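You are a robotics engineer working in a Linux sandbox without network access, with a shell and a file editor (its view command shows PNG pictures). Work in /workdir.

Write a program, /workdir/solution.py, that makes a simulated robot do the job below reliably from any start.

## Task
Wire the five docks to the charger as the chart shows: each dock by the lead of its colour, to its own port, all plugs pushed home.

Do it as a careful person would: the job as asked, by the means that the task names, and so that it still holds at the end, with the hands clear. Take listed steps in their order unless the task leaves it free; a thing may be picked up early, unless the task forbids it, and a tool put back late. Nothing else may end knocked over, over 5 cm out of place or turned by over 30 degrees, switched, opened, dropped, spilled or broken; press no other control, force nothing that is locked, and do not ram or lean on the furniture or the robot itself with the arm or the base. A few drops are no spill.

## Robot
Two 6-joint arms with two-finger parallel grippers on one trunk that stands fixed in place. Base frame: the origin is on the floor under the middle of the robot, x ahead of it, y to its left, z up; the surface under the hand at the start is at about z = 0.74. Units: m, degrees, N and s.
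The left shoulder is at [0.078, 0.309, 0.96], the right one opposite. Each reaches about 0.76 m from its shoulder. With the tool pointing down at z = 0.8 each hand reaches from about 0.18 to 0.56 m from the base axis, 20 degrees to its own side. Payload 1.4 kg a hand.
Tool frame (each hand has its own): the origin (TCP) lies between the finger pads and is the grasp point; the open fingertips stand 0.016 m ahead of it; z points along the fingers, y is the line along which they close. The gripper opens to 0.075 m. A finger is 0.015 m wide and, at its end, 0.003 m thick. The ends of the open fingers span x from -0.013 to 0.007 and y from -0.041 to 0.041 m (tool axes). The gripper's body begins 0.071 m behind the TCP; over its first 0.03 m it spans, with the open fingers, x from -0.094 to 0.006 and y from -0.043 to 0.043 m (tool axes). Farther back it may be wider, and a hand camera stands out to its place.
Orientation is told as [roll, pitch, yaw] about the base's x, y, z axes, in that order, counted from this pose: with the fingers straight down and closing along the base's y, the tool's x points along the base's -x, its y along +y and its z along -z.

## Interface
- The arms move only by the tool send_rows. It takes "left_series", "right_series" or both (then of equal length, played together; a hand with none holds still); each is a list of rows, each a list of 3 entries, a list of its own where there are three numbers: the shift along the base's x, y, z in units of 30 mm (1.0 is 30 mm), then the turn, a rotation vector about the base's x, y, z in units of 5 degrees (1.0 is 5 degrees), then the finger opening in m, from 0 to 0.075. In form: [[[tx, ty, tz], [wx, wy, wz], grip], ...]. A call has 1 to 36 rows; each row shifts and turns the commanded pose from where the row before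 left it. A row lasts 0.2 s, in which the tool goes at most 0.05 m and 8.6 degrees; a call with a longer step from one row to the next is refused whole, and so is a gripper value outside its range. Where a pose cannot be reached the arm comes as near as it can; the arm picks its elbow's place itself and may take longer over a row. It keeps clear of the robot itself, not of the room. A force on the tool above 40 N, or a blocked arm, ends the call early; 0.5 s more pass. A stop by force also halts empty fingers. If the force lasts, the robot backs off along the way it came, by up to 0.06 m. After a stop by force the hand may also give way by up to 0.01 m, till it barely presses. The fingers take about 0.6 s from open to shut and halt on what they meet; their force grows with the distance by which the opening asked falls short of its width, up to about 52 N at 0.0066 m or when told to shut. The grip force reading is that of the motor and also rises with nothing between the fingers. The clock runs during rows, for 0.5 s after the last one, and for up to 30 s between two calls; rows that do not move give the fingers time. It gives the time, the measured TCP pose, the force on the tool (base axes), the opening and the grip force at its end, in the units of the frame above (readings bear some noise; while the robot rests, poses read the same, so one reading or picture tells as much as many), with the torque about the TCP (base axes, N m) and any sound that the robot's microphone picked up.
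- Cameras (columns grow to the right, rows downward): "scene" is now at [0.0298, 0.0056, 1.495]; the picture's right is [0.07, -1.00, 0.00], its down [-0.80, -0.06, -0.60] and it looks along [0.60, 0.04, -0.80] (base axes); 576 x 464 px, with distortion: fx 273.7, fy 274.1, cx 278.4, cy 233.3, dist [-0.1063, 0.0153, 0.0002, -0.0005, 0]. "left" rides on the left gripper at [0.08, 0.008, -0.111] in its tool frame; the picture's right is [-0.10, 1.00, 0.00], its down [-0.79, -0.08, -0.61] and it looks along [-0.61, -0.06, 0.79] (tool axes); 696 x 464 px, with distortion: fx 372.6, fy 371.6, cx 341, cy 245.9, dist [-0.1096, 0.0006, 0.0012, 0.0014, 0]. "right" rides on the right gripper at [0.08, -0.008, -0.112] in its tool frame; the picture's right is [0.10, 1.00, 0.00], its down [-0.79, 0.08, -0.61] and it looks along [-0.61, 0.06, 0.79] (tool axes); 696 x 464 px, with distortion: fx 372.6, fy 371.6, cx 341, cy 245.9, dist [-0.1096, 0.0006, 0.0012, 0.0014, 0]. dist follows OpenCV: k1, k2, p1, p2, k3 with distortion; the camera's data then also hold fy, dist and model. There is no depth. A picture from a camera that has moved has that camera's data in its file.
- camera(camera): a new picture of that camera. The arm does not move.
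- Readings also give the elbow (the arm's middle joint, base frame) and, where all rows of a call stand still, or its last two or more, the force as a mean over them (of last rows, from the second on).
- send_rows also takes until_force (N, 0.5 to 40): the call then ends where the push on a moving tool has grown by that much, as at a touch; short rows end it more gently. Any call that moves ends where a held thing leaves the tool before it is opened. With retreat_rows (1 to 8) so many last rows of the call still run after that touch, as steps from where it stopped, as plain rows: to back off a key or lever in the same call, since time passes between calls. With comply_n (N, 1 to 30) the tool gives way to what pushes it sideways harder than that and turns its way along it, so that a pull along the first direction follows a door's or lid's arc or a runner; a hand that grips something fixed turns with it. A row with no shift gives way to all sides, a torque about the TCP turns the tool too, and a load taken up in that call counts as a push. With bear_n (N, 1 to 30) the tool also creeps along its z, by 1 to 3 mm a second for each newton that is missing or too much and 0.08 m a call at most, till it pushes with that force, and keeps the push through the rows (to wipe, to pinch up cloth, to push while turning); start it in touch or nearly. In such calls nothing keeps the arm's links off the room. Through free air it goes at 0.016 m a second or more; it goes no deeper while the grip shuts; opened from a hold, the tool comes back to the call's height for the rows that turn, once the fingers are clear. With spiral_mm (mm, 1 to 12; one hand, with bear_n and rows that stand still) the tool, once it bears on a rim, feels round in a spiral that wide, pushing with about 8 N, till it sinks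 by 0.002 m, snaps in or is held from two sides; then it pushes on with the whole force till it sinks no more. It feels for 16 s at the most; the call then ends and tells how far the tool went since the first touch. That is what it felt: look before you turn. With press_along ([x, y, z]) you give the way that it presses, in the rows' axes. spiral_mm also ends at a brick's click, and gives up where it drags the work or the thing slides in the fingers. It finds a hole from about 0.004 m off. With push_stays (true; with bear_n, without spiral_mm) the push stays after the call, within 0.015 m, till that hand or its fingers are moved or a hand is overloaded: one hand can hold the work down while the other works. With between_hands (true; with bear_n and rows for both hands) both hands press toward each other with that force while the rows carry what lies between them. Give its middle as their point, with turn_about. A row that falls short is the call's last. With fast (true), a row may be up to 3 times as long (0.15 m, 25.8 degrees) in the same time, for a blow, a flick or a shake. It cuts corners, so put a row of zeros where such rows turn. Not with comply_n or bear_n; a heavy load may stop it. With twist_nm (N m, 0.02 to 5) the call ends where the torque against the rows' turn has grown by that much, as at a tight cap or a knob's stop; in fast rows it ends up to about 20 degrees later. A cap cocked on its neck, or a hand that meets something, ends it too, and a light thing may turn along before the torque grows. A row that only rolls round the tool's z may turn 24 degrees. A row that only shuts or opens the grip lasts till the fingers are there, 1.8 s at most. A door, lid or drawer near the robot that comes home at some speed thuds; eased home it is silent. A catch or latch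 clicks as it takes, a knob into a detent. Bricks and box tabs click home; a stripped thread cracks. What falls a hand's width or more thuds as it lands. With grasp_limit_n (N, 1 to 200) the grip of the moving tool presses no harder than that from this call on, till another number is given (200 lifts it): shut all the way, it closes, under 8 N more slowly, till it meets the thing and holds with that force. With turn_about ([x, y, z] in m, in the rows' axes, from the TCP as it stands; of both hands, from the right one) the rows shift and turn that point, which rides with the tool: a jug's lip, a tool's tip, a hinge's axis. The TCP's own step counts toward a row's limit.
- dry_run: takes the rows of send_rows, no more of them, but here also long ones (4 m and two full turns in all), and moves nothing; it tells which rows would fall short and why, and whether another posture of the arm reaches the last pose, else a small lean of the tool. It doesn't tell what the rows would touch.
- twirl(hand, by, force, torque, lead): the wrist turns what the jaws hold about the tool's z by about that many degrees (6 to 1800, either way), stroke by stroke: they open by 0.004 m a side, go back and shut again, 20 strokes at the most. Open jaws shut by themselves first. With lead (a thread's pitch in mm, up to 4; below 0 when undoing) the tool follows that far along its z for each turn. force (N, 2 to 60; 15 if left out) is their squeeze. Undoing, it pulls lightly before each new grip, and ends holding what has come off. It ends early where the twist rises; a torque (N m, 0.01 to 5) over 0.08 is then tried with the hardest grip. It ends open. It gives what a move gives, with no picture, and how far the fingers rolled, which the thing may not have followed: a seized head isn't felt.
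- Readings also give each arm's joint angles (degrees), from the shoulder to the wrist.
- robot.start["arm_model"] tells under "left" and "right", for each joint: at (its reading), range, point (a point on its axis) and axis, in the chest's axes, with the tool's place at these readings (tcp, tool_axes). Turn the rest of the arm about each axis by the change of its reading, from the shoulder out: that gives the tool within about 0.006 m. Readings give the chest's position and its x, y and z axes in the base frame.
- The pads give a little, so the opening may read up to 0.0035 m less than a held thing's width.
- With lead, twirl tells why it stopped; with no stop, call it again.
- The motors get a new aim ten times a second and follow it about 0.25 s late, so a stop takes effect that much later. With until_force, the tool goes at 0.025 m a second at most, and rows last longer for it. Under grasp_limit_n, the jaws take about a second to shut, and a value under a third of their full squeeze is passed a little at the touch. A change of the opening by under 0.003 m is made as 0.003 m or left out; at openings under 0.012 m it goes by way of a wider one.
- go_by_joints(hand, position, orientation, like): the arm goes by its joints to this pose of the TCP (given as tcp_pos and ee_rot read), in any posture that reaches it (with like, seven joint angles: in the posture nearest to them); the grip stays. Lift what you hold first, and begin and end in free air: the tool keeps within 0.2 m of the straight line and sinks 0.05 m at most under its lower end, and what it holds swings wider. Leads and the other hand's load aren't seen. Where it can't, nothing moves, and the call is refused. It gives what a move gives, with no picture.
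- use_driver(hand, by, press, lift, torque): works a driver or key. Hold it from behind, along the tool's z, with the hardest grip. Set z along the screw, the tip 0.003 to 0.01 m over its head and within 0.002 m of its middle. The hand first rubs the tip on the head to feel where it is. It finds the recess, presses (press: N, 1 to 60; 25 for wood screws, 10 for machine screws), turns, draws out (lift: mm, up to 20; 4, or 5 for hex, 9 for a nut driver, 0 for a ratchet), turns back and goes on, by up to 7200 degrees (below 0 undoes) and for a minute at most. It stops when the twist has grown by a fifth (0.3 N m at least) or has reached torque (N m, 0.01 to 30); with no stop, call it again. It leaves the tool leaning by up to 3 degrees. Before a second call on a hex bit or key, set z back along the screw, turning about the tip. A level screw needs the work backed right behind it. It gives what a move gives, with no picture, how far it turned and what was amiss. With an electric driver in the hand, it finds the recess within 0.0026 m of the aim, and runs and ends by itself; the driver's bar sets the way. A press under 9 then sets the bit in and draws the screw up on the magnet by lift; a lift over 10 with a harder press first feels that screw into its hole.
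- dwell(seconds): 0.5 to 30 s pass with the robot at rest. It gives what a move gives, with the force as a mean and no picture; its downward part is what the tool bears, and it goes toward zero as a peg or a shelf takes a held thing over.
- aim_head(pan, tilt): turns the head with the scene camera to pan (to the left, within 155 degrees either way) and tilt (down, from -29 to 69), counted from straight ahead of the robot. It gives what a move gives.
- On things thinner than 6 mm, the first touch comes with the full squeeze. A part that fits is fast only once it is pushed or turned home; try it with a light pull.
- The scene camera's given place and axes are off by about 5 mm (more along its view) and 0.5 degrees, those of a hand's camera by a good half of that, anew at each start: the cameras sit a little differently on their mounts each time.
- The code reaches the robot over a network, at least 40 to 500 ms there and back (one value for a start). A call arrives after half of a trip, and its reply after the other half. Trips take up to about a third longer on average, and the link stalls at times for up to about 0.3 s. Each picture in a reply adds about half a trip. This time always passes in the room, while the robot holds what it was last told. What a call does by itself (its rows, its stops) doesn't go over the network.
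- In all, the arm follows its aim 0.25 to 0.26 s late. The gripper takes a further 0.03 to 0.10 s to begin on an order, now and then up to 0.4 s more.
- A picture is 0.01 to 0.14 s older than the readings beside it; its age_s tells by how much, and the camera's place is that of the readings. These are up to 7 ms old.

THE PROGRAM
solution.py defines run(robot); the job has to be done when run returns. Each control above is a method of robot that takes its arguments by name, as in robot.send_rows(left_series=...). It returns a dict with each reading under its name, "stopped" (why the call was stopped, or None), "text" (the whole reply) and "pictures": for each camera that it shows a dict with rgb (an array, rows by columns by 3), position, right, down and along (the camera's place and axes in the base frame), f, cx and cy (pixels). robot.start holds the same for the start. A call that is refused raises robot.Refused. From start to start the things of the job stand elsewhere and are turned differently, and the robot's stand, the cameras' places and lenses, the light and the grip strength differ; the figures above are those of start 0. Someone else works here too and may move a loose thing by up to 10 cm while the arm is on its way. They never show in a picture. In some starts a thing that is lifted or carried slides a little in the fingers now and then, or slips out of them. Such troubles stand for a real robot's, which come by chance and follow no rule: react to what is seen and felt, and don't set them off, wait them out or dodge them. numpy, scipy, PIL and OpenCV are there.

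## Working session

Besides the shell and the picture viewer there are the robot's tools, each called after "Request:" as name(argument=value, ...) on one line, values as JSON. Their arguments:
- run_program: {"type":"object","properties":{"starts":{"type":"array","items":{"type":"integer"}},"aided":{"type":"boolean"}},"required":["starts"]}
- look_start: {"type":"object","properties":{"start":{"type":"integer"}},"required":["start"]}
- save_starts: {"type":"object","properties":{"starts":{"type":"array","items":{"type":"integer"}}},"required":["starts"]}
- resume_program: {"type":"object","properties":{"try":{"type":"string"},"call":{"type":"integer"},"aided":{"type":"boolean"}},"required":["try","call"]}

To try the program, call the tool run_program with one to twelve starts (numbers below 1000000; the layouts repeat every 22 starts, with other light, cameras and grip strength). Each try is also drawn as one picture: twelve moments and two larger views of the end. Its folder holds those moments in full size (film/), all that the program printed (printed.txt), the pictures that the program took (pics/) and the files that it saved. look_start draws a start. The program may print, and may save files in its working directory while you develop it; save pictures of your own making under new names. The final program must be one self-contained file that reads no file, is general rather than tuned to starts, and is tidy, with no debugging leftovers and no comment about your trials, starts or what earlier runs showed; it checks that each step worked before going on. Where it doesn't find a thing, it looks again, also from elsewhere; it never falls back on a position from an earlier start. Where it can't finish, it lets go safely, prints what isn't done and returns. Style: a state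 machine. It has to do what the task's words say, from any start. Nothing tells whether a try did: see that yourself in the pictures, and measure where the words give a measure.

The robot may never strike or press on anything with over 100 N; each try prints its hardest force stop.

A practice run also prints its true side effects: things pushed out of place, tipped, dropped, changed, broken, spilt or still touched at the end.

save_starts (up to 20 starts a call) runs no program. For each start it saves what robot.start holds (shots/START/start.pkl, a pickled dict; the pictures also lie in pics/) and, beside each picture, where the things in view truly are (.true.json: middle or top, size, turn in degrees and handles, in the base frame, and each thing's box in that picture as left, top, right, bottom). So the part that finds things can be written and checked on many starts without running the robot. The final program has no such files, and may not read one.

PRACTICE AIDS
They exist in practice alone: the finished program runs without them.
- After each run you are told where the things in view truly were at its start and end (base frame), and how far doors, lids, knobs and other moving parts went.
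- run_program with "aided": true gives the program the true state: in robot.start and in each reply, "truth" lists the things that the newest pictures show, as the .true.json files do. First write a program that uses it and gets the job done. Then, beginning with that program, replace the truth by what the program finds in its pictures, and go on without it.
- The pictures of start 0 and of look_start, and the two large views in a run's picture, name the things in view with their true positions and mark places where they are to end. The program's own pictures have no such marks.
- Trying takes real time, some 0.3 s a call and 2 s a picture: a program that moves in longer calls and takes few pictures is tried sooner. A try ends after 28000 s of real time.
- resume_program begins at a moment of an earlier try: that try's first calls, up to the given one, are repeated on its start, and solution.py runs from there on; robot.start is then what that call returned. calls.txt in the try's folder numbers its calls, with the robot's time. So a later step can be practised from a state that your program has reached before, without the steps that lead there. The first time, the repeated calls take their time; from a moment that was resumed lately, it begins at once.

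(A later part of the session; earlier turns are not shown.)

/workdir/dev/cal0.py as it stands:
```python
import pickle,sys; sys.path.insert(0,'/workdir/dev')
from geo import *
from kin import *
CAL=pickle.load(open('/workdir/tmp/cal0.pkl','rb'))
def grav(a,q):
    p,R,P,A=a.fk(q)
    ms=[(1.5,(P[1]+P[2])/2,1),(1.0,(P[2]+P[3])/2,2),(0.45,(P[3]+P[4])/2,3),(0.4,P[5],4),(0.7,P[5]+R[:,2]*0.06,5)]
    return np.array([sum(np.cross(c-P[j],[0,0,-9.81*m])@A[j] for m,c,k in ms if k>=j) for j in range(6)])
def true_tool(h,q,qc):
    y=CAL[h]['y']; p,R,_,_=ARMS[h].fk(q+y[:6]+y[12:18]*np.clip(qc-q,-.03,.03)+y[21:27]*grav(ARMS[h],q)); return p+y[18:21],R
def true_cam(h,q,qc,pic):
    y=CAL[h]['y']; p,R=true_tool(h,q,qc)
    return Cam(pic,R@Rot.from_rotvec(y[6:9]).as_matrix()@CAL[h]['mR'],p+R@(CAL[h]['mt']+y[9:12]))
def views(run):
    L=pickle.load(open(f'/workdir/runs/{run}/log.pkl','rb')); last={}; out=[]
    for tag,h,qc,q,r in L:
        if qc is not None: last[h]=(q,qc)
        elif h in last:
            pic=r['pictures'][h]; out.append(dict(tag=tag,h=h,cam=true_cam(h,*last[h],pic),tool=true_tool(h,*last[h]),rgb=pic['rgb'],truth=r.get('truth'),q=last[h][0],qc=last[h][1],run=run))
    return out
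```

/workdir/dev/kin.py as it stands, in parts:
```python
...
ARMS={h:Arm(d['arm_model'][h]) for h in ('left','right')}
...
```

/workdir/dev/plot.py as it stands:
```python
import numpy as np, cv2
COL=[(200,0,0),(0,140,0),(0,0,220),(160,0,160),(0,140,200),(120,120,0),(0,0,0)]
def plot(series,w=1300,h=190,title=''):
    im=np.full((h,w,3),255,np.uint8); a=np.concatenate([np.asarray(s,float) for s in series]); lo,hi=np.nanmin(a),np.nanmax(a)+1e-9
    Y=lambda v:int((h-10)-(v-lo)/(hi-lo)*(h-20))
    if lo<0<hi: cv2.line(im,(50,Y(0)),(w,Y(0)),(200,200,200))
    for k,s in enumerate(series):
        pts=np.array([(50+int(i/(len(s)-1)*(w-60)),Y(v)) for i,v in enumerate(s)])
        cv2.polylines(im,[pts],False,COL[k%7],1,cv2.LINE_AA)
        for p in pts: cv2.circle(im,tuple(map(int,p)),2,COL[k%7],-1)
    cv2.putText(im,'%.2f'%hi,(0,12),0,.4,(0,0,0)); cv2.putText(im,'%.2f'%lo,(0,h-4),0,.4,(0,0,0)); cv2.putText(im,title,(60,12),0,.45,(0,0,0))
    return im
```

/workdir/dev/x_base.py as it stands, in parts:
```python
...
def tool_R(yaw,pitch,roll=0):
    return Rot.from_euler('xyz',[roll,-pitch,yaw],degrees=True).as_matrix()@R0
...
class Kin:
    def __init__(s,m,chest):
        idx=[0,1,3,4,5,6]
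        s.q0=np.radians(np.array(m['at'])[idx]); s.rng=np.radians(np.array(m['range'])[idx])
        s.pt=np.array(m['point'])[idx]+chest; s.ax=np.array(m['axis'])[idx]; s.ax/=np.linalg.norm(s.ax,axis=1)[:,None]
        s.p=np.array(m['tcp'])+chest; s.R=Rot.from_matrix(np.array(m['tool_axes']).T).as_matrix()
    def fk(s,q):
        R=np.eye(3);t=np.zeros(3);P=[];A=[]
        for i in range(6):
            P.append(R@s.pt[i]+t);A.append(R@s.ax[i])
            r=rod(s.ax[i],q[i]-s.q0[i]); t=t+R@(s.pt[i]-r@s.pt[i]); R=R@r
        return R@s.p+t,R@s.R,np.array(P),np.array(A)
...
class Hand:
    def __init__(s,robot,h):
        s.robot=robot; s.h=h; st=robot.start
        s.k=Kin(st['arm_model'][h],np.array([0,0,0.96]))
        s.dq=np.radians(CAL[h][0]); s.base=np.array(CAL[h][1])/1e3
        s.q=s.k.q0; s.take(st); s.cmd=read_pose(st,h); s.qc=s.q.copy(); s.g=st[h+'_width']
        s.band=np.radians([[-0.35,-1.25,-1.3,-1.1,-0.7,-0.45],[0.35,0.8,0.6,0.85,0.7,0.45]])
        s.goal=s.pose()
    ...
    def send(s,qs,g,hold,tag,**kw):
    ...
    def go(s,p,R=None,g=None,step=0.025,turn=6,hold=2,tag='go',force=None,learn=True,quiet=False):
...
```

View /workdir/tmp/a.png

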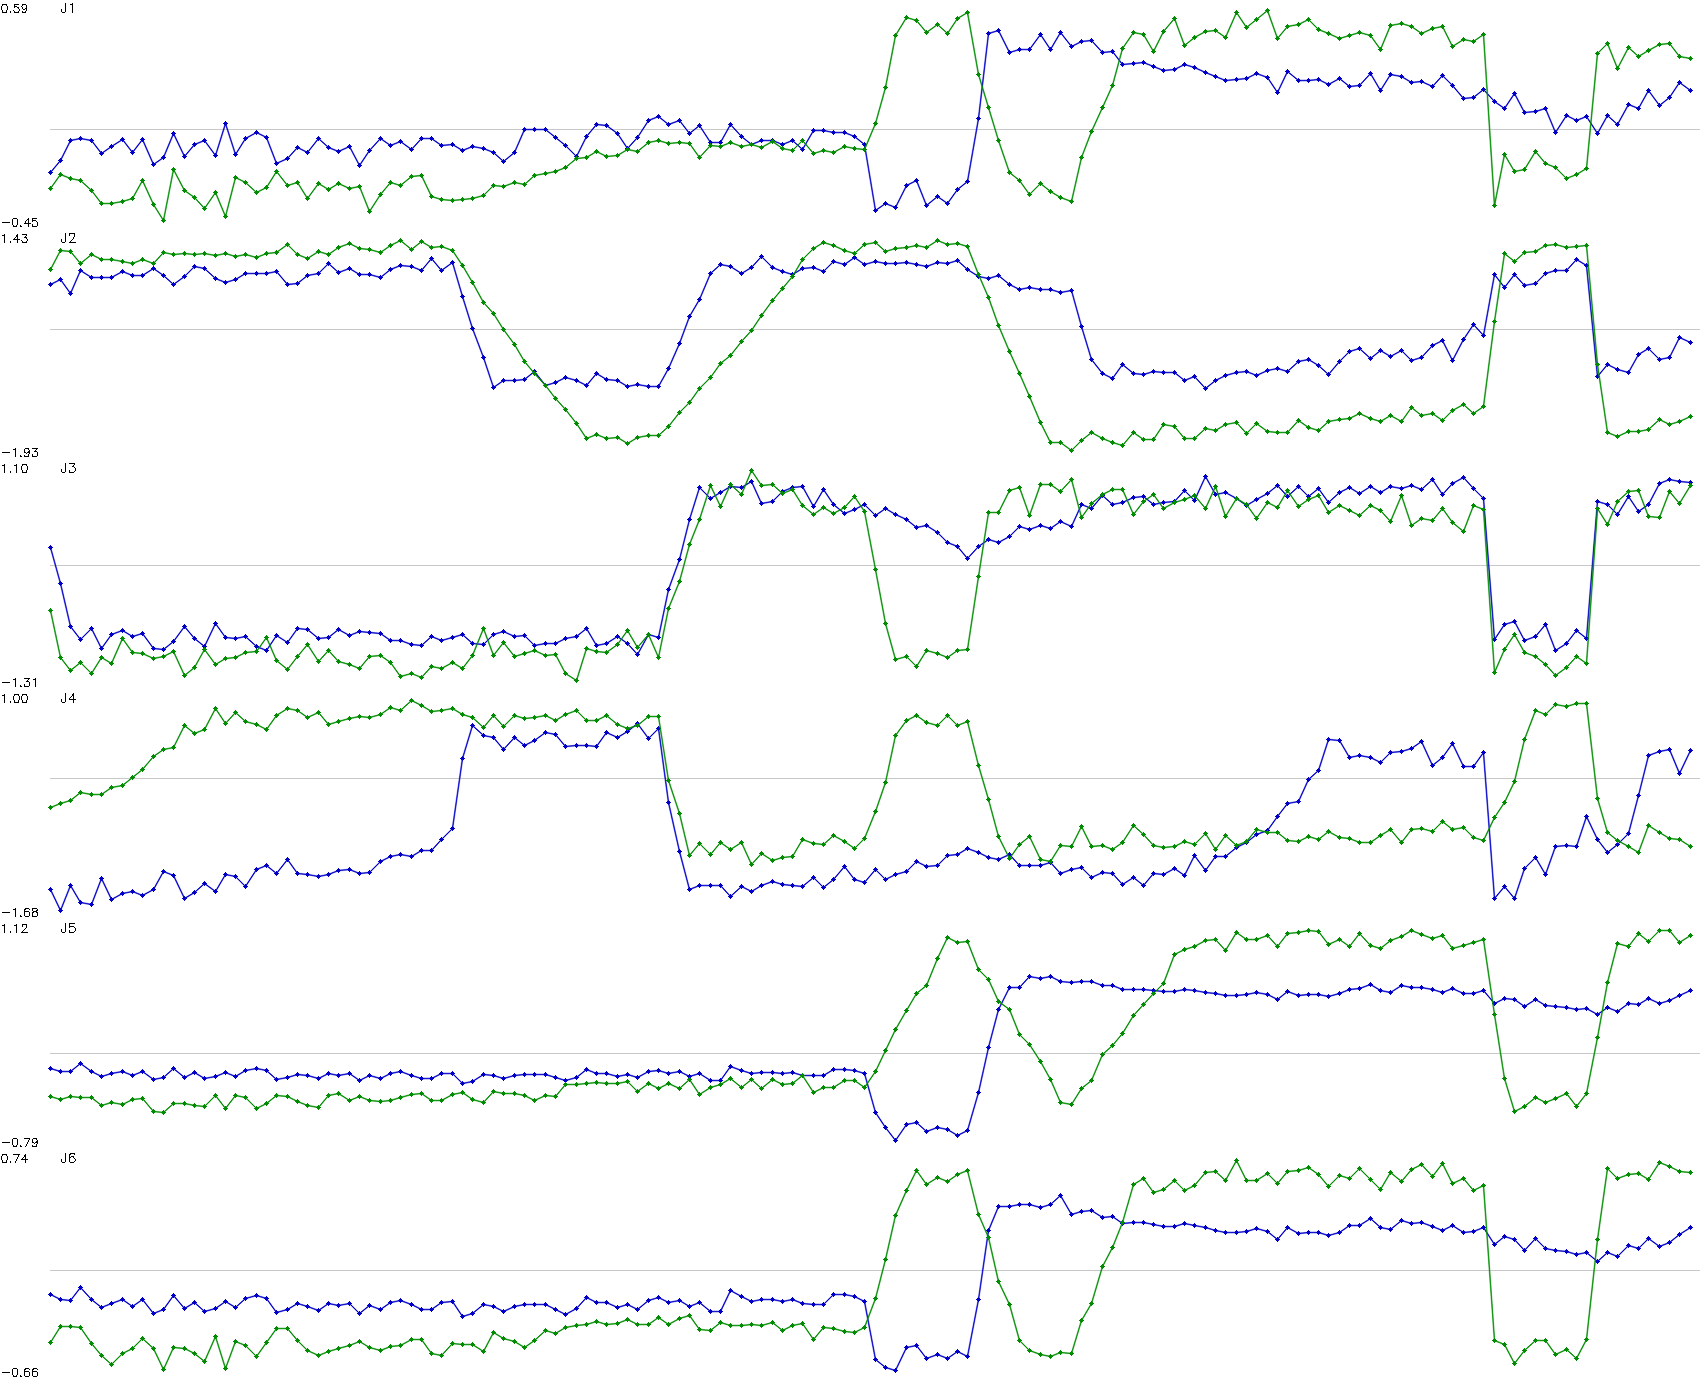

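```bash
cd /workdir; cat > dev/a11.py <<'E'
import sys,pickle,numpy as np
sys.path.insert(0,'dev')
from kin import *
from base import read_pose
np.set_printoptions(precision=4,suppress=True,linewidth=200)
L=pickle.load(open('runs/014_start0/log.pkl','rb'))
for tag,h,qc,q,r in L[:12]:
    if qc is not None: print(r['left_tcp_pos'],r['left_ee_rot'],r['left_joint angles'])
L=pickle.load(open('runs/012_start0/log.pkl','rb'))
for tag,h,qc,q,r in L:
    if qc is None and h=='left': p=r['pictures'][h]; print(p['position'],p['along'],p['right'],p.get('age_s'))
L=pickle.load(open('runs/015_start0/id.pkl','rb'))
for h in('left','right'):
    d=np.array([np.degrees(o[h][1])-np.array(o[h][2])[[0,1,3,4,5,6]] for o in L]); print(h,d.mean(0),d.std(0))
    e=np.array([np.degrees(o[h][0])-np.array(o[h][2])[[0,1,3,4,5,6]] for o in L]); print(np.diff(e[15:38],axis=0).std(0))
    e=np.array([np.degrees(o[h][0]-o[h][1]) for o in L]); print(np.diff(e[15:38],axis=0).std(0))
for s in (0,5,11):
    d=pickle.load(open(f'shots/{s}/start.pkl','rb'))
    for h in('left','right'): print(s,h,d['arm_model'][h]['point'][:2],d['arm_model'][h]['tcp'],d[h+'_tcp_pos'],d['chest position'])
E
python3 dev/a11.py
```

```text
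[0.3004, 0.3521, 0.9551] [0.1, -20.6, 1.3] [-13.0, -14.9, 0.0, 123.1, 51.6, 86.0, -11.0]
[0.3004, 0.3522, 0.9551] [0.1, -20.6, 1.3] [-13.0, -14.9, 0.0, 123.1, 51.6, 86.0, -11.0]
[0.3004, 0.3522, 0.9551] [0.1, -20.6, 1.3] [-13.0, -14.9, 0.0, 123.1, 51.6, 86.0, -11.0]
[0.3005, 0.3523, 0.9552] [0.1, -20.6, 1.3] [-13.0, -14.9, 0.0, 123.1, 51.6, 86.0, -11.0]
[0.3005, 0.3523, 0.9552] [0.1, -20.6, 1.3] [-13.0, -14.9, 0.0, 123.1, 51.6, 86.0, -11.0]
[0.3005, 0.3523, 0.9552] [0.1, -20.6, 1.3] [-13.0, -14.9, 0.0, 123.1, 51.6, 86.0, -11.0]
[0.3005, 0.3524, 0.9553] [0.1, -20.6, 1.3] [-13.0, -14.9, 0.0, 123.1, 51.6, 86.0, -11.0]
[0.4037 0.029  0.8265] [-0.0133 -0.9861 -0.1654] [ 0.9969 -0.0258  0.0736] 0.025
[0.4038 0.0288 0.8265] [-0.0136 -0.9862 -0.1651] [ 0.9969 -0.0261  0.0739] 0.024
[0.4039 0.0286 0.8265] [-0.0138 -0.9862 -0.1648] [ 0.9969 -0.0264  0.0742] 0.039
[0.404  0.0284 0.8265] [-0.0142 -0.9864 -0.1641] [ 0.9969 -0.0267  0.0747] 0.054
[0.404  0.0283 0.8265] [-0.0144 -0.9864 -0.1638] [ 0.9968 -0.027   0.075 ] 0.026
[0.4041 0.0281 0.8264] [-0.0146 -0.9865 -0.1635] [ 0.9968 -0.0272  0.0752] 0.024
[0.4042 0.0279 0.8264] [-0.0149 -0.9865 -0.1632] [ 0.9968 -0.0275  0.0754] 0.026
[0.4045 0.0279 0.8264] [-0.0148 -0.9866 -0.1628] [ 0.9968 -0.0274  0.0755] 0.027
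left [ 0.0107  0.0265 -0.015  -0.0153 -0.0012  0.0191] [0.0393 0.0441 0.0511 0.0677 0.0428 0.0393]
[0.0638 0.1123 0.0874 0.0792 0.     0.    ]
[0.0714 0.1017 0.0984 0.1033 0.035  0.0406]
right [ 0.0004 -0.0018  0.0162 -0.0128 -0.0006 -0.0065] [0.0373 0.0375 0.0594 0.0684 0.0482 0.0419]
[0.084  0.079  0.09   0.0543 0.057  0.0526]
[0.0749 0.0872 0.1208 0.1096 0.0612 0.0838]
0 left [[0.06, 0.3, -0.0409], [0.0777, 0.3094, 0.0]] [0.2778, 0.4412, 0.0172] [0.2777, 0.4411, 0.9773] [-0.0001, -0.0001, 0.9599]
0 right [[0.06, -0.3, -0.0409], [0.0793, -0.2947, 0.0]] [0.3318, -0.2125, 0.0194] [0.3318, -0.2124, 0.9793] [-0.0001, -0.0001, 0.9599]
5 left [[0.06, 0.3, -0.0409], [0.0776, 0.3094, 0.0]] [0.2794, 0.4419, 0.0448] [0.2794, 0.442, 1.0049] [0.0002, 0.0002, 0.96]
5 right [[0.06, -0.3, -0.0409], [0.0792, -0.2944, 0.0]] [0.335, -0.2061, 0.0193] [0.335, -0.2061, 0.9793] [0.0002, 0.0002, 0.96]
11 left [[0.06, 0.3, -0.0409], [0.0777, 0.3094, 0.0]] [0.2779, 0.4397, 0.0182] [0.2779, 0.4398, 0.9782] [0.0001, 0.0002, 0.9601]
11 right [[0.06, -0.3, -0.0409], [0.0782, -0.2917, 0.0]] [0.281, -0.1778, 0.0608] [0.2808, -0.1779, 1.0209] [0.0001, 0.0002, 0.9601]
```

```bash
cd /workdir/dev; cat > a12.py <<'E'
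from cal0 import *
np.set_printoptions(precision=3,suppress=True,linewidth=200)
D={'left':[], 'right':[]}
L=pickle.load(open('../runs/015_start0/id.pkl','rb'))
for h in D:
    for k in range(3,len(L)):
        mv=L[k][h][1]-L[k-3][h][1]; mc=L[k][h][0]-L[k-3][h][0]
        ok=(abs(mv-mc)<np.radians(0.25))&(abs(mv)>np.radians(0.5))
        D[h].append((L[k][h][1],L[k][h][0]-L[k][h][1],np.sign(mv)*ok))
for run in('007_start0','010_start0','011_start0','013_start0'):
    last={}
    for tag,h,qc,q,r in pickle.load(open(f'../runs/{run}/log.pkl','rb')):
        if qc is None: continue
        if h in last and tag=='go' and h+'_mean force' in r and not r['stopped'] and r[h+'_contact_force'][2]<5.5:
            mv=q-last[h]; ok=(abs(mv)>np.radians(1.0))&(np.sign(mv)==np.sign(qc-q))
            for _ in range(3): D[h].append((q,qc-q,np.sign(mv)*ok))
        last[h]=q
for h in D:
    G=np.array([grav(ARMS[h],q) for q,_,_ in D[h]]); E=np.degrees([e for _,e,_ in D[h]]); S=np.array([s for _,_,s in D[h]])
    for j in range(6):
        m=S[:,j]!=0; A=np.c_[np.ones(m.sum()),G[m,j],S[m,j],S[m,j]*abs(G[m,j])]
        x=np.linalg.solve(A.T@A+0.05*np.eye(4),A.T@E[m,j]); print(h,j+1,m.sum(),'g',G[m,j].min().round(2),G[m,j].max().round(2),x,'rms',(A@x-E[m,j]).std().round(3))
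E
python3 a12.py
```

```text
left 1 36 g 0.0 0.0 [0.018 0.    0.33  0.   ] rms 0.092
left 2 115 g 2.05 11.51 [ 0.401 -0.061  0.39   0.09 ] rms 0.096
left 3 128 g 4.85 5.65 [-0.221  0.039  0.103  0.144] rms 0.119
left 4 83 g 0.28 1.26 [ 0.769 -0.991  0.396  0.371] rms 0.207
left 5 27 g 0.01 0.44 [-0.059 -0.713  0.648  0.083] rms 0.119
left 6 30 g -0.0 0.0 [-0.075  0.     0.524  0.   ] rms 0.093
right 1 133 g 0.0 0.0 [0.048 0.    0.371 0.   ] rms 0.115
right 2 211 g 3.82 11.53 [ 0.255 -0.042  0.233  0.116] rms 0.131
right 3 212 g 2.5 5.85 [-0.093 -0.012 -0.032  0.168] rms 0.145
right 4 173 g 0.27 1.4 [ 0.031 -0.158  0.521  0.288] rms 0.244
right 5 66 g -0.34 0.25 [-0.016 -0.939  0.555  0.505] rms 0.14
right 6 133 g -0.0 0.0 [ 0.031 -0.     0.603  0.   ] rms 0.108
```

```bash
mkdir -p /workdir/src; cd /workdir; cat > src/p1_core.py <<'E'
import itertools

import cv2
import numpy as np
from scipy import ndimage
from scipy.optimize import least_squares, linear_sum_assignment
from scipy.spatial.transform import Rotation

# ----------------------------------------------------------------------------
# Geometry. Lengths in metres, angles in radians, z up, x into the sockets.
# ----------------------------------------------------------------------------

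DEG = np.pi / 180
EX, EY, EZ = np.eye(3)
TABLE = 0.74
SIDES = ("left", "right")


class Setback(Exception):
    """A step did not work; the state machine decides what to try next."""


def turn(axis, angle):
    """Rotation matrices about the x, y or z axis (0, 1, 2)."""
    angle = np.asarray(angle, float)
    i, j = (axis + 1) % 3, (axis + 2) % 3
    m = np.zeros(angle.shape + (3, 3))
    m[..., axis, axis] = 1
    m[..., i, i] = m[..., j, j] = np.cos(angle)
    m[..., j, i] = np.sin(angle)
    m[..., i, j] = -m[..., j, i]
    return m


def tool_axes(yaw, pitch, roll=0.0):
    """Tool axes with the fingers pitched forward from straight down."""
    return turn(2, yaw) @ turn(0, roll) @ turn(1, np.pi - np.asarray(pitch))


def spin(vector):
    return Rotation.from_rotvec(vector).as_matrix()


def spin_between(new, old):
    return Rotation.from_matrix(new @ np.swapaxes(old, -1, -2)).as_rotvec()


def apply(axes, vector):
    return (axes @ np.asarray(vector, float)[..., None])[..., 0]


def wrap(angle):
    return (angle + np.pi) % (2 * np.pi) - np.pi


def length(vector):
    return np.linalg.norm(vector, axis=-1)


class Linkage:
    """Kinematics of one arm: a base turn, three parallel joints and a wrist."""

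    def __init__(self, model, chest):
        used = [0, 1, 3, 4, 5, 6]
        at = np.array(model["at"])[used] * DEG
        points = np.array(model["point"])[used] + chest
        tcp = np.array(model["tcp"]) + chest
        self.limits = np.array(model["range"])[used] * DEG
        self.start = tcp, Rotation.from_matrix(np.transpose(model["tool_axes"])).as_matrix()
        fingers = self.start[1][:, 2]
        wrist = points[5] + fingers * ((points[4] - points[5]) @ fingers)
        self.base = np.r_[points[0, :2], points[1, 2]]
        flat = (np.vstack([points[1:4], wrist]) - self.base) @ turn(2, at[0])[:, [0, 2]]
        links = np.diff(flat, axis=0)
        self.shoulder = flat[0, 0]
        self.links = length(links)
        self.elbow_bend = np.arctan2(*links[1]) - at[1] - at[2]
        self.tool = (tcp - wrist) @ self.start[1]

    def forward(self, q):
        """TCP, tool axes, and the joints' points and axes."""
        slopes = np.cumsum(q[..., 1:4], -1) + [0, self.elbow_bend, 0]
        yaw = turn(2, q[..., 0])
        out, across = yaw[..., 0], yaw[..., 1]
        points = [self.base + 0 * out, self.base + self.shoulder * out]
        for k, link in enumerate(self.links):
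            slope = slopes[..., k, None]
            points.append(points[-1] + link * (np.sin(slope) * out + np.cos(slope) * EZ))
        wrist = yaw @ turn(1, slopes[..., 2])
        axes = wrist @ turn(0, q[..., 4] - np.pi / 2) @ turn(2, q[..., 5])
        hinges = [EZ + 0 * out, across, across, across, wrist[..., 0], axes[..., 2]]
        return (points[-1] + axes @ self.tool, axes,
                np.stack(points + points[-1:], -2), np.stack(hinges, -2))

    def inverse(self, tcp, axes):
        """Joint angles and their margin to the limits (below zero: out of reach)."""
        wrist = tcp - axes @ self.tool - self.base
        q1 = np.arctan2(wrist[..., 1], wrist[..., 0])
        m = turn(2, -q1) @ axes
        slope = np.arctan2(m[..., 0, 2], m[..., 2, 2]) % (2 * np.pi)
        upper, fore, hand = self.links
        r = length(wrist[..., :2]) - self.shoulder - hand * np.sin(slope)
        z = wrist[..., 2] - hand * np.cos(slope)
        cosine = (r * r + z * z - upper ** 2 - fore ** 2) / (2 * upper * fore)
        bend = np.arccos(np.clip(cosine, -1, 1))
        q2 = np.arctan2(r, z) - np.arctan2(fore * np.sin(bend), upper + fore * np.cos(bend))
        q3 = bend - self.elbow_bend
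        q5 = np.pi / 2 - np.arcsin(np.clip(m[..., 1, 2], -1, 1))
        q6 = np.arctan2(m[..., 1, 0], m[..., 1, 1])
        q = np.stack(np.broadcast_arrays(q1, q2, q3, slope - q2 - q3, q5, q6), -1)
        margin = np.minimum(q - self.limits[:, 0], self.limits[:, 1] - q).min(-1)
        return q, np.minimum(margin, bend - 12 * DEG)

    def weight_torque(self, q):
        """Rough torque of the arm's own weight at each joint."""
        _, axes, points, hinges = self.forward(q)
        centres = np.concatenate([(points[..., 1:4, :] + points[..., 2:5, :]) / 2,
                                  points[..., 5:, :] + axes[..., None, :, 2] * 0.035,
                                  points[..., 5:, :] + axes[..., None, :, 2] * 0.095], -2)
        weights = -9.81 * np.array([1.5, 1.0, 0.45, 0.4, 0.7]) * np.triu(np.ones((6, 5)), -1)
        levers = weights @ centres - weights.sum(1)[:, None] * points
        return (np.cross(levers, EZ) * hinges).sum(-1)


class Friction:
    """Learns how far each soft joint trails its command, by direction and load."""

    PRIOR = DEG * np.array([[0, 0, .35, 0], [.3, -.05, .3, .105], [-.1, 0, .25, .11],
                            [.3, -.5, .45, .35], [0, -.7, .6, .35], [0, 0, .55, 0]])
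    DOUBT = DEG * np.array([[.08, 0, .08, 0], [.3, .04, .15, .02], [.3, .05, .15, .02],
                            [.5, .5, .15, .15], [.15, .5, .12, .15], [.1, 0, .12, 0]])

    def __init__(self):
        self.terms = self.PRIOR.copy()
        self.doubt = np.array([np.diag(d ** 2) for d in self.DOUBT])

    @staticmethod
    def features(load, way):
        return np.stack(np.broadcast_arrays(1.0, load, way, way * abs(load)), -1)

    def lag(self, load, way):
        return (self.features(load, way) * self.terms).sum(-1)

    def learn(self, load, way, lag, travel):
        drift = (0.03 * DEG) ** 2 * (1 + min(travel / (3 * DEG), 12))
        for j in np.nonzero(way)[0]:
            f = self.features(load[j], way[j])
            self.doubt[j] += np.diag([drift, 0, drift / 3, 0])
            spread = self.doubt[j] @ f
            gain = spread / (f @ spread + (0.1 * DEG) ** 2)
            self.terms[j] += gain * np.clip(lag[j] - f @ self.terms[j], -0.8 * DEG, 0.8 * DEG)
            self.doubt[j] -= np.outer(gain, spread)
E
python3 - <<'E'
import sys,pickle; sys.path.insert(0,'/workdir/src'); sys.path.insert(0,'/workdir/dev')
from p1_core import *
from cal0 import ARMS,grav
np.set_printoptions(precision=4,suppress=True,linewidth=200)
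for s in (0,5,11):
  d=pickle.load(open(f'/workdir/shots/{s}/start.pkl','rb'))
  for h in SIDES:
    k=Linkage(d['arm_model'][h],np.array([0,0,.96])); print(k.base,k.shoulder,k.links,k.elbow_bend/DEG,k.tool,k.inverse(*k.start)[0]/DEG-np.array(d['arm_model'][h]['at'])[[0,1,3,4,5,6]])
q=np.radians([[30,40,80,10,60,-70],[-20,20,120,30,110,50.]])
p,R,P,A=k.forward(q)
for i in range(2):
    a=ARMS['right'].fk(q[i]); print(p[i]-a[0],abs(R[i]-a[1]).max(),k.weight_torque(q)[i],grav(ARMS['right'],q[i]))
print(k.inverse(p,R)[0]/DEG, tool_axes(0.3,0.4)-ARMS['right'].R*0-__import__('kin').tool_R(0.3/DEG,0.4/DEG))
E
```

```text
[0.06 0.3  0.96] 0.011206441529030145 [0.2631 0.1409 0.0739] -12.75242711709595 [0.044  0.0001 0.1663] [ 56.0575  29.8032 -49.7454  19.9404  -1.3048  55.074 ]
[ 0.06 -0.3   0.96] 0.020014438737700875 [0.264  0.2522 0.074 ] -13.770715164213348 [ 0.044  -0.      0.1663] [ 0.0006 -0.0003 -0.0018 -0.001  -0.      0.0083]
[0.06 0.3  0.96] 0.011086342173504647 [0.263  0.1413 0.074 ] -17.791151047624922 [0.044  0.     0.1663] [ 56.2838  39.3127 -74.9288  35.6209  -0.8565  55.1689]
[ 0.06 -0.3   0.96] 0.019999940120286348 [0.264  0.2522 0.074 ] -13.755205833784515 [0.044  0.0001 0.1663] [-0.0112  0.0065 -0.0098  0.0028  0.0034 -0.0011]
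[0.06 0.3  0.96] 0.01122093677832303 [0.2631 0.1413 0.074 ] -12.965332059491038 [0.044  0.     0.1662] [ 55.9658  29.7838 -49.6537  19.8679  -0.5819  54.8193]
[ 0.06 -0.3   0.96] 0.02000322768715104 [0.264  0.2522 0.074 ] -13.762272176022416 [ 0.044  -0.0001  0.1663] [ 0.0069  0.0074 -0.0077  0.0029 -0.0038  0.0002]
[ 0.  0. -0.] 9.762873307239683e-05 [ 0.     11.6248  6.1307  1.2608  0.2538 -0.    ] [ 0.     11.6818  6.1901  1.3194  0.2547  0.    ]
[-0.0001 -0.     -0.    ] 0.00015807297312142587 [ 0.      7.3104  4.3871  0.2959 -0.266   0.    ] [ 0.      7.3963  4.4749  0.3829 -0.267   0.    ]
[[ 30.  40.  80.  10.  60. -70.]
 [-20.  20. 120.  30. 110.  50.]] [[ 0. -0.  0.]
 [ 0.  0.  0.]
 [-0. -0. -0.]]
```

```bash
cd /workdir; python3 - <<'E'
s=open('src/p1_core.py').read()
a=s.index("        used = [0, 1, 3, 4, 5, 6]"); b=s.index("    def forward")
s=s[:a]+'''        used = [0, 1, 3, 4, 5, 6]
        points = np.array(model["point"])[used] + chest
        tcp = np.array(model["tcp"]) + chest
        self.start = tcp, Rotation.from_matrix(np.transpose(model["tool_axes"])).as_matrix()
        fingers = self.start[1][:, 2]
        wrist = points[5] + fingers * ((points[4] - points[5]) @ fingers)
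        self.base = np.r_[points[0, :2], points[1, 2]]
        chain = np.vstack([points[1:4], wrist]) - self.base
        self.shoulder = length(chain[0])
        self.links = length(np.diff(chain, axis=0))
        self.tool = (tcp - wrist) @ self.start[1]
        self.limits = np.tile([-np.pi, np.pi], (6, 1))
        q = self.inverse(*self.start)[0]
        sense = np.sign((self.forward(q)[3] * np.array(model["axis"])[used]).sum(1))
        room = (np.array(model["range"]) - np.array(model["at"])[:, None])[used] * DEG
        self.limits = np.sort(q[:, None] + sense[:, None] * room, 1)

'''+s[b:]
s=s.replace("np.cumsum(q[..., 1:4], -1) + [0, self.elbow_bend, 0]","np.cumsum(q[..., 1:4], -1)")
s=s.replace("""        bend = np.arccos(np.clip(cosine, -1, 1))
        q2 = np.arctan2(r, z) - np.arctan2(fore * np.sin(bend), upper + fore * np.cos(bend))
        q3 = bend - self.elbow_bend
""","""        q3 = np.arccos(np.clip(cosine, -1, 1))
        q2 = np.arctan2(r, z) - np.arctan2(fore * np.sin(q3), upper + fore * np.cos(q3))
""").replace("np.minimum(margin, bend - 12 * DEG)","np.minimum(margin, q3 - 15 * DEG)")
open('src/p1_core.py','w').write(s)
E
python3 - <<'E'
import sys,pickle; sys.path.insert(0,'/workdir/src'); sys.path.insert(0,'/workdir/dev')
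from p1_core import *
from cal0 import ARMS,grav
np.set_printoptions(precision=4,suppress=True,linewidth=200)
for s in (0,5):
  d=pickle.load(open(f'/workdir/shots/{s}/start.pkl','rb'))
  for h in SIDES:
    k=Linkage(d['arm_model'][h],np.array([0,0,.96])); print(k.base,k.shoulder,k.links,k.tool,k.inverse(*k.start)[0]/DEG,np.array(d['arm_model'][h]['at'])[[0,1,3,4,5,6]]); print(k.limits.T/DEG)
    print(np.array(d['arm_model'][h]['axis']).round(2).tolist())
p=d['pictures']; print({c:{k:v for k,v in p[c].items() if k!='rgb'} for c in p}); print([k for k in d])
E
```

```text
[0.06 0.3  0.96] 0.020041207548448788 [0.264  0.2522 0.0739] [0.044  0.0001 0.1663] [28.0275  5.6144 85.6585 88.8452 89.3452 27.534 ] [-28.03   5.64  99.39  75.09  90.65 -27.54]
[[-173.0025  -88.0256  -11.7315  -74.2448    1.9952 -118.006 ]
 [ 147.9975  117.9744  161.2685  101.7552  177.9952  117.994 ]]
[[0.0, 0.0, -1.0], [-0.47, 0.88, 0.0], [0.0, 0.0, 0.0], [-0.47, 0.88, 0.0], [-0.47, 0.88, 0.0], [0.88, 0.47, -0.0], [0.01, -0.01, 1.0]]
[ 0.06 -0.3   0.96] 0.020014494747557322 [0.264  0.2522 0.074 ] [ 0.044  -0.      0.1663] [15.2206 12.1097 77.5475 90.3097 89.38   14.8483] [15.22 12.11 91.32 76.54 89.38 14.84]
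[[-147.9994  -88.0003  -11.7725  -74.2303    2.     -117.9917]
 [ 173.0006  117.9997  161.2275  101.7697  178.      118.0083]]
[[0.0, 0.0, 1.0], [-0.26, 0.96, 0.0], [0.0, 0.0, 0.0], [-0.26, 0.96, 0.0], [-0.26, 0.96, 0.0], [-0.96, -0.26, -0.0], [-0.0, 0.01, -1.0]]
[0.06 0.3  0.96] 0.01995294464483878 [0.264  0.2523 0.074 ] [0.044  0.     0.1663] [28.1438  5.9055 78.9789 94.8803 89.5735 27.5889] [-28.14   5.91  92.72  81.13  90.43 -27.58]
[[-172.9962  -88.0045  -11.7411  -74.2497    2.0035 -117.9911]
 [ 148.0038  117.9955  161.2589  101.7503  178.0035  118.0089]]
[[0.0, 0.0, -1.0], [-0.47, 0.88, 0.0], [0.0, 0.0, 0.0], [-0.47, 0.88, 0.0], [-0.47, 0.88, 0.0], [0.88, 0.47, 0.0], [-0.0, -0.01, 1.0]]
[ 0.06 -0.3   0.96] 0.020000000000000007 [0.264  0.2522 0.074 ] [0.044  0.0001 0.1663] [16.1088 13.2565 76.195  90.588  89.3334 15.6989] [16.12 13.25 89.96 76.83 89.33 15.7 ]
[[-148.0112  -87.9935  -11.765   -74.242     2.0034 -118.0011]
 [ 172.9888  118.0065  161.235   101.758   178.0034  117.9989]]
[[0.0, 0.0, 1.0], [-0.28, 0.96, 0.0], [0.0, 0.0, 0.0], [-0.28, 0.96, 0.0], [-0.28, 0.96, 0.0], [-0.96, -0.28, 0.0], [-0.0, 0.01, -1.0]]
{'scene': {'position': array([ 0.0321, -0.0028,  1.4978]), 'right': array([-0.0361, -0.9993,  0.    ]), 'down': array([-0.7788,  0.0281, -0.6266]), 'along': array([ 0.6262, -0.0226, -0.7793]), 'f': 344.0, 'cx': 278.4, 'cy': 233.3, 'fy': 344.5, 'dist': array([-0.1063,  0.0153,  0.0002, -0.0005,  0.    ]), 'model': 'radial', 'age_s': 0.118}, 'right': {'position': array([ 0.2546, -0.2151,  1.0914]), 'right': array([-0.1019,  0.9948,  0.0117]), 'down': array([0.7888, 0.0735, 0.6103]), 'along': array([ 0.6062,  0.0714, -0.7921]), 'f': 372.6, 'cx': 341.0, 'cy': 245.9, 'fy': 371.6, 'dist': array([-0.1096,  0.0006,  0.0012,  0.0014,  0.    ]), 'model': 'radial',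 'age_s': 0.119}, 'left': {'position': array([0.1995, 0.4479, 1.1161]), 'right': array([0.0902, 0.9959, 0.0093]), 'down': array([ 0.7871, -0.077 ,  0.6121]), 'along': array([ 0.6103, -0.0479, -0.7907]), 'f': 372.6, 'cx': 341.0, 'cy': 245.9, 'fy': 371.6, 'dist': array([-0.1096,  0.0006,  0.0012,  0.0014,  0.    ]), 'model': 'radial', 'age_s': 0.115}}
['stopped', 'text', 'clock', 'left_tcp_pos', 'left_ee_rot', 'left_contact_force', 'left_wrist_torque', 'left_width', 'left_grip_force', 'left_joint angles', 'left_elbow', 'right_tcp_pos', 'right_ee_rot', 'right_contact_force', 'right_wrist_torque', 'right_width', 'right_grip_force', 'right_joint angles', 'right_elbow', 'chest position', 'chest axes', 'head pan, tilt', 'pictures', 'arm_model']
```

```bash
cd /workdir; sed -i "s/s.g=st\[h+'_width'\]/s.g=min(0.075,st[h+'_width'])/" dev/x_base.py; cat > dev/e5.py <<'E'
def run(robot):
    H=Hand(robot,'right'); out=[]; H.dq*=0; H.base*=0
    try:
        H.go([0.40,-0.04,0.86],tool_R(0,42)); H.go([0.46,-0.02,0.81],tool_R(0,42)); q=H.qc.copy()
        for j,st,n in ((0,0.2,6),(1,0.5,6),(2,0.4,6),(3,0.45,5),(4,0.35,5),(5,0.3,5)):
            for sg in [1]*n+[-1]*(2*n)+[1]*n:
                q=q.copy(); q[j]+=np.radians(st*sg); H.send([q],0.075,1,'s')
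                pic=robot.camera(camera='right')['pictures']['right']
                out.append((j,q,H.q,pic))
    finally:
        pickle.dump(out,open('id.pkl','wb'))
E
cat dev/x_base.py dev/e5.py > solution.py
```

```text
(no output)
```

Request:
run_program(starts=[0,11])

```text
start 0: the program ran to its end; ended at 250 s after 266 calls; force stops 0; side effects: none; picture: runs/016_start0/film.png
truly, at the start (base frame, m): blue lead middle [0.449, -0.026, 0.743]; blue flat plug middle [0.45, 0.218, 0.745], turned -1.0 degrees; blue small plug middle [0.456, -0.27, 0.746], turned -178.0 degrees; green lead middle [0.451, -0.186, 0.744]; green flat plug middle [0.519, 0.048, 0.746], turned -17.0 degrees; green small plug middle [0.393, -0.422, 0.745], turned 166.0 degrees; pink lead middle [0.514, -0.037, 0.742]; pink flat plug middle [0.516, 0.209, 0.745], turned 0.0 degrees; pink small plug middle [0.511, -0.283, 0.745], turned 180.0 degrees; yellow lead middle [0.332, -0.012, 0.742]; yellow flat plug middle [0.344, 0.234, 0.745], turned -3.0 degrees; yellow small plug middle [0.32, -0.258, 0.745], turned 177.0 degrees; red lead middle [0.389, -0.079, 0.742]; red flat plug middle [0.402, 0.167, 0.745], turned -3.0 degrees; red small plug middle [0.377, -0.323, 0.745], turned 177.0 degrees; cordless toothbrush middle [0.533, 0.38, 0.883], turned -90.0 degrees
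truly, at the end (base frame, m): blue lead middle [0.449, -0.026, 0.743]; blue flat plug middle [0.45, 0.218, 0.745], turned -1.0 degrees; blue small plug middle [0.456, -0.27, 0.746], turned -178.0 degrees; green lead middle [0.451, -0.186, 0.744]; green flat plug middle [0.519, 0.048, 0.746], turned -17.0 degrees; pink lead middle [0.514, -0.037, 0.742]; pink flat plug middle [0.516, 0.209, 0.745], turned 0.0 degrees; pink small plug middle [0.511, -0.283, 0.745], turned 180.0 degrees; yellow lead middle [0.332, -0.012, 0.742]; yellow flat plug middle [0.344, 0.234, 0.745], turned -3.0 degrees; yellow small plug middle [0.32, -0.258, 0.745], turned 177.0 degrees; red lead middle [0.389, -0.079, 0.742]; red flat plug middle [0.402, 0.167, 0.745], turned -3.0 degrees; cordless face brush middle [0.613, -0.25, 0.865], turned -90.0 degrees; cordless toothbrush middle [0.533, 0.38, 0.883], turned -90.0 degrees; charging chart middle [0.779, 0.055, 0.873], turned -85.0 degrees

start 11: the program ran to its end; ended at 220 s after 266 calls; force stops 0; side effects: none; picture: runs/016_start11/film.png
truly, at the start (base frame, m): blue lead middle [0.428, 0.074, 0.742]; blue flat plug middle [0.415, 0.32, 0.745], turned 3.0 degrees; blue small plug middle [0.441, -0.172, 0.745], turned -177.0 degrees; green lead middle [0.346, -0.101, 0.742]; green flat plug middle [0.347, 0.145, 0.745], turned -1.0 degrees; green small plug middle [0.345, -0.345, 0.745], turned 180.0 degrees; pink lead middle [0.477, -0.041, 0.744]; pink flat plug middle [0.505, 0.199, 0.745], turned -7.0 degrees; pink small plug middle [0.471, -0.285, 0.746], turned 180.0 degrees; yellow lead middle [0.368, 0.008, 0.742]; yellow flat plug middle [0.355, 0.254, 0.745], turned 3.0 degrees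; yellow small plug middle [0.381, -0.238, 0.745], turned -177.0 degrees; red lead middle [0.467, -0.172, 0.742]; red flat plug middle [0.525, 0.064, 0.745], turned -10.0 degrees; red small plug middle [0.407, -0.408, 0.745], turned 165.0 degrees; cordless toothbrush middle [0.533, 0.38, 0.883], turned -90.0 degrees
truly, at the end (base frame, m): blue lead middle [0.428, 0.074, 0.742]; blue flat plug middle [0.415, 0.32, 0.745], turned 3.0 degrees; blue small plug middle [0.441, -0.172, 0.745], turned -177.0 degrees; green lead middle [0.346, -0.101, 0.742]; green flat plug middle [0.347, 0.145, 0.745], turned -1.0 degrees; pink lead middle [0.477, -0.041, 0.744]; pink flat plug middle [0.505, 0.199, 0.745], turned -7.0 degrees; yellow lead middle [0.368, 0.008, 0.742]; yellow flat plug middle [0.355, 0.254, 0.745], turned 3.0 degrees; yellow small plug middle [0.381, -0.238, 0.745], turned -177.0 degrees; red lead middle [0.467, -0.172, 0.742]; red flat plug middle [0.525, 0.064, 0.745], turned -10.0 degrees; cordless face brush middle [0.613, -0.25, 0.865], turned -90.0 degrees; cordless toothbrush middle [0.533, 0.38, 0.883], turned -90.0 degrees; cordless flosser middle [0.533, 0.29, 0.881], turned -90.0 degrees; charging chart middle [0.793, -0.118, 0.873], turned -100.0 degrees
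```

```bash
cd /workdir; cat > dev/a13.py <<'E'
import sys,pickle; sys.path.insert(0,'/workdir/src'); sys.path.insert(0,'/workdir/dev')
from p1_core import *
from plot import plot
np.set_printoptions(precision=3,suppress=True,linewidth=200)
ims=[]
def axes(p):
    return Rotation.from_matrix(np.array([p['right'],p['down'],p['along']]).T).as_matrix()
for s in (0,11):
    d=pickle.load(open(f'/workdir/shots/{s}/start.pkl','rb')); k=Linkage(d['arm_model']['right'],np.array([0,0,.96]))
    p0=d['pictures']['right']; mR=k.start[1].T@axes(p0); mt=k.start[1].T@(p0['position']-k.start[0])
    L=pickle.load(open(f'runs/016_start{s}/id.pkl','rb')); col=[]
    for j in range(6):
        U=[o for o in L if o[0]==j]; Q=[]; F=[]
        g0=cv2.cvtColor(U[0][3]['rgb'],cv2.COLOR_RGB2GRAY); m=np.zeros_like(g0); m[40:330,270:420]=255
        pts=cv2.goodFeaturesToTrack(g0,80,0.03,6,mask=m)
        for o in U:
            R=axes(o[3])@mR.T; Q.append(k.inverse(o[3]['position']-R@mt,R)[0]/DEG)
            n,st,e=cv2.calcOpticalFlowPyrLK(g0,cv2.cvtColor(o[3]['rgb'],cv2.COLOR_RGB2GRAY),pts,None,winSize=(15,15),maxLevel=3)
            F.append((n-pts)[:,0])
        F=np.array(F); Q=np.array(Q); Q-=Q[0]
        if j==5:
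            c=pts[:,0]-pts[:,0].mean(0); f=np.median((c[:,0]*F[...,1]-c[:,1]*F[...,0])/(c**2).sum(1),1)*0+np.array([np.arctan2(*cv2.estimateAffinePartial2D(pts,pts+x[:,None])[0][[1,0],0]) for x in F.astype(np.float32)])
        else:
            M=np.median(F,1); v=np.linalg.svd(M)[2][0]; f=M@v
        qc=np.array([o[1][j]-o[2][j] for o in U])/DEG
        A=np.c_[Q[:,j],np.ones(len(f)),qc]; x=np.linalg.lstsq(A,f,rcond=None)[0]
        print(s,j+1,'lash',x[2]/x[0],'rms',(A@x-f).std()/abs(x[0]),'others moved',np.ptp(Q,axis=0))
        col.append(plot([Q[:,j]*0.2,(f-x[1])/x[0]-Q[:,j],qc*0.2],w=850,h=220,title=f'J{j+1}: q/5, link-q, (qc-q)/5'))
    ims.append(np.vstack(col))
cv2.imwrite('tmp/a.png',np.hstack(ims))
E
python3 dev/a13.py
```

```text
0 1 lash -0.5995874511358003 rms 0.10716057890650668 others moved [1.396 0.355 0.675 0.31  0.272 0.451]
0 2 lash -0.04796010956604599 rms 0.09154380258931089 others moved [0.11  3.179 0.421 0.451 0.198 0.154]
0 3 lash 0.00037720824978293096 rms 0.06288596604383759 others moved [0.16  0.331 3.359 0.257 0.099 0.204]
0 4 lash -0.11982649450590116 rms 0.2014905084870626 others moved [0.126 0.228 0.384 2.755 0.179 0.109]
0 5 lash 0.05384011055869951 rms 0.11755925669897214 others moved [0.172 0.187 0.133 0.576 2.076 0.094]
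0 6 lash -0.024856317642577817 rms 0.05915003071515653 others moved [0.12  0.129 0.149 0.062 0.226 1.482]
11 1 lash -0.8461050606234711 rms 0.13052053536365202 others moved [1.826 0.598 0.821 0.679 0.273 0.418]
11 2 lash -0.02797342456511271 rms 0.048245147574212284 others moved [0.251 2.966 0.284 0.216 0.061 0.104]
11 3 lash -0.03559886253868787 rms 0.05692239066051526 others moved [0.205 0.25  3.491 0.123 0.096 0.103]
11 4 lash -0.19443147138985303 rms 0.31538093733009787 others moved [0.151 0.2   0.562 3.03  0.092 0.084]
11 5 lash -0.0004174431104612341 rms 0.08858047102566514 others moved [0.17  0.091 0.165 0.401 1.929 0.077]
11 6 lash 0.012795771163713793 rms 0.06694017973233038 others moved [0.156 0.178 0.183 0.111 0.394 1.816]
```

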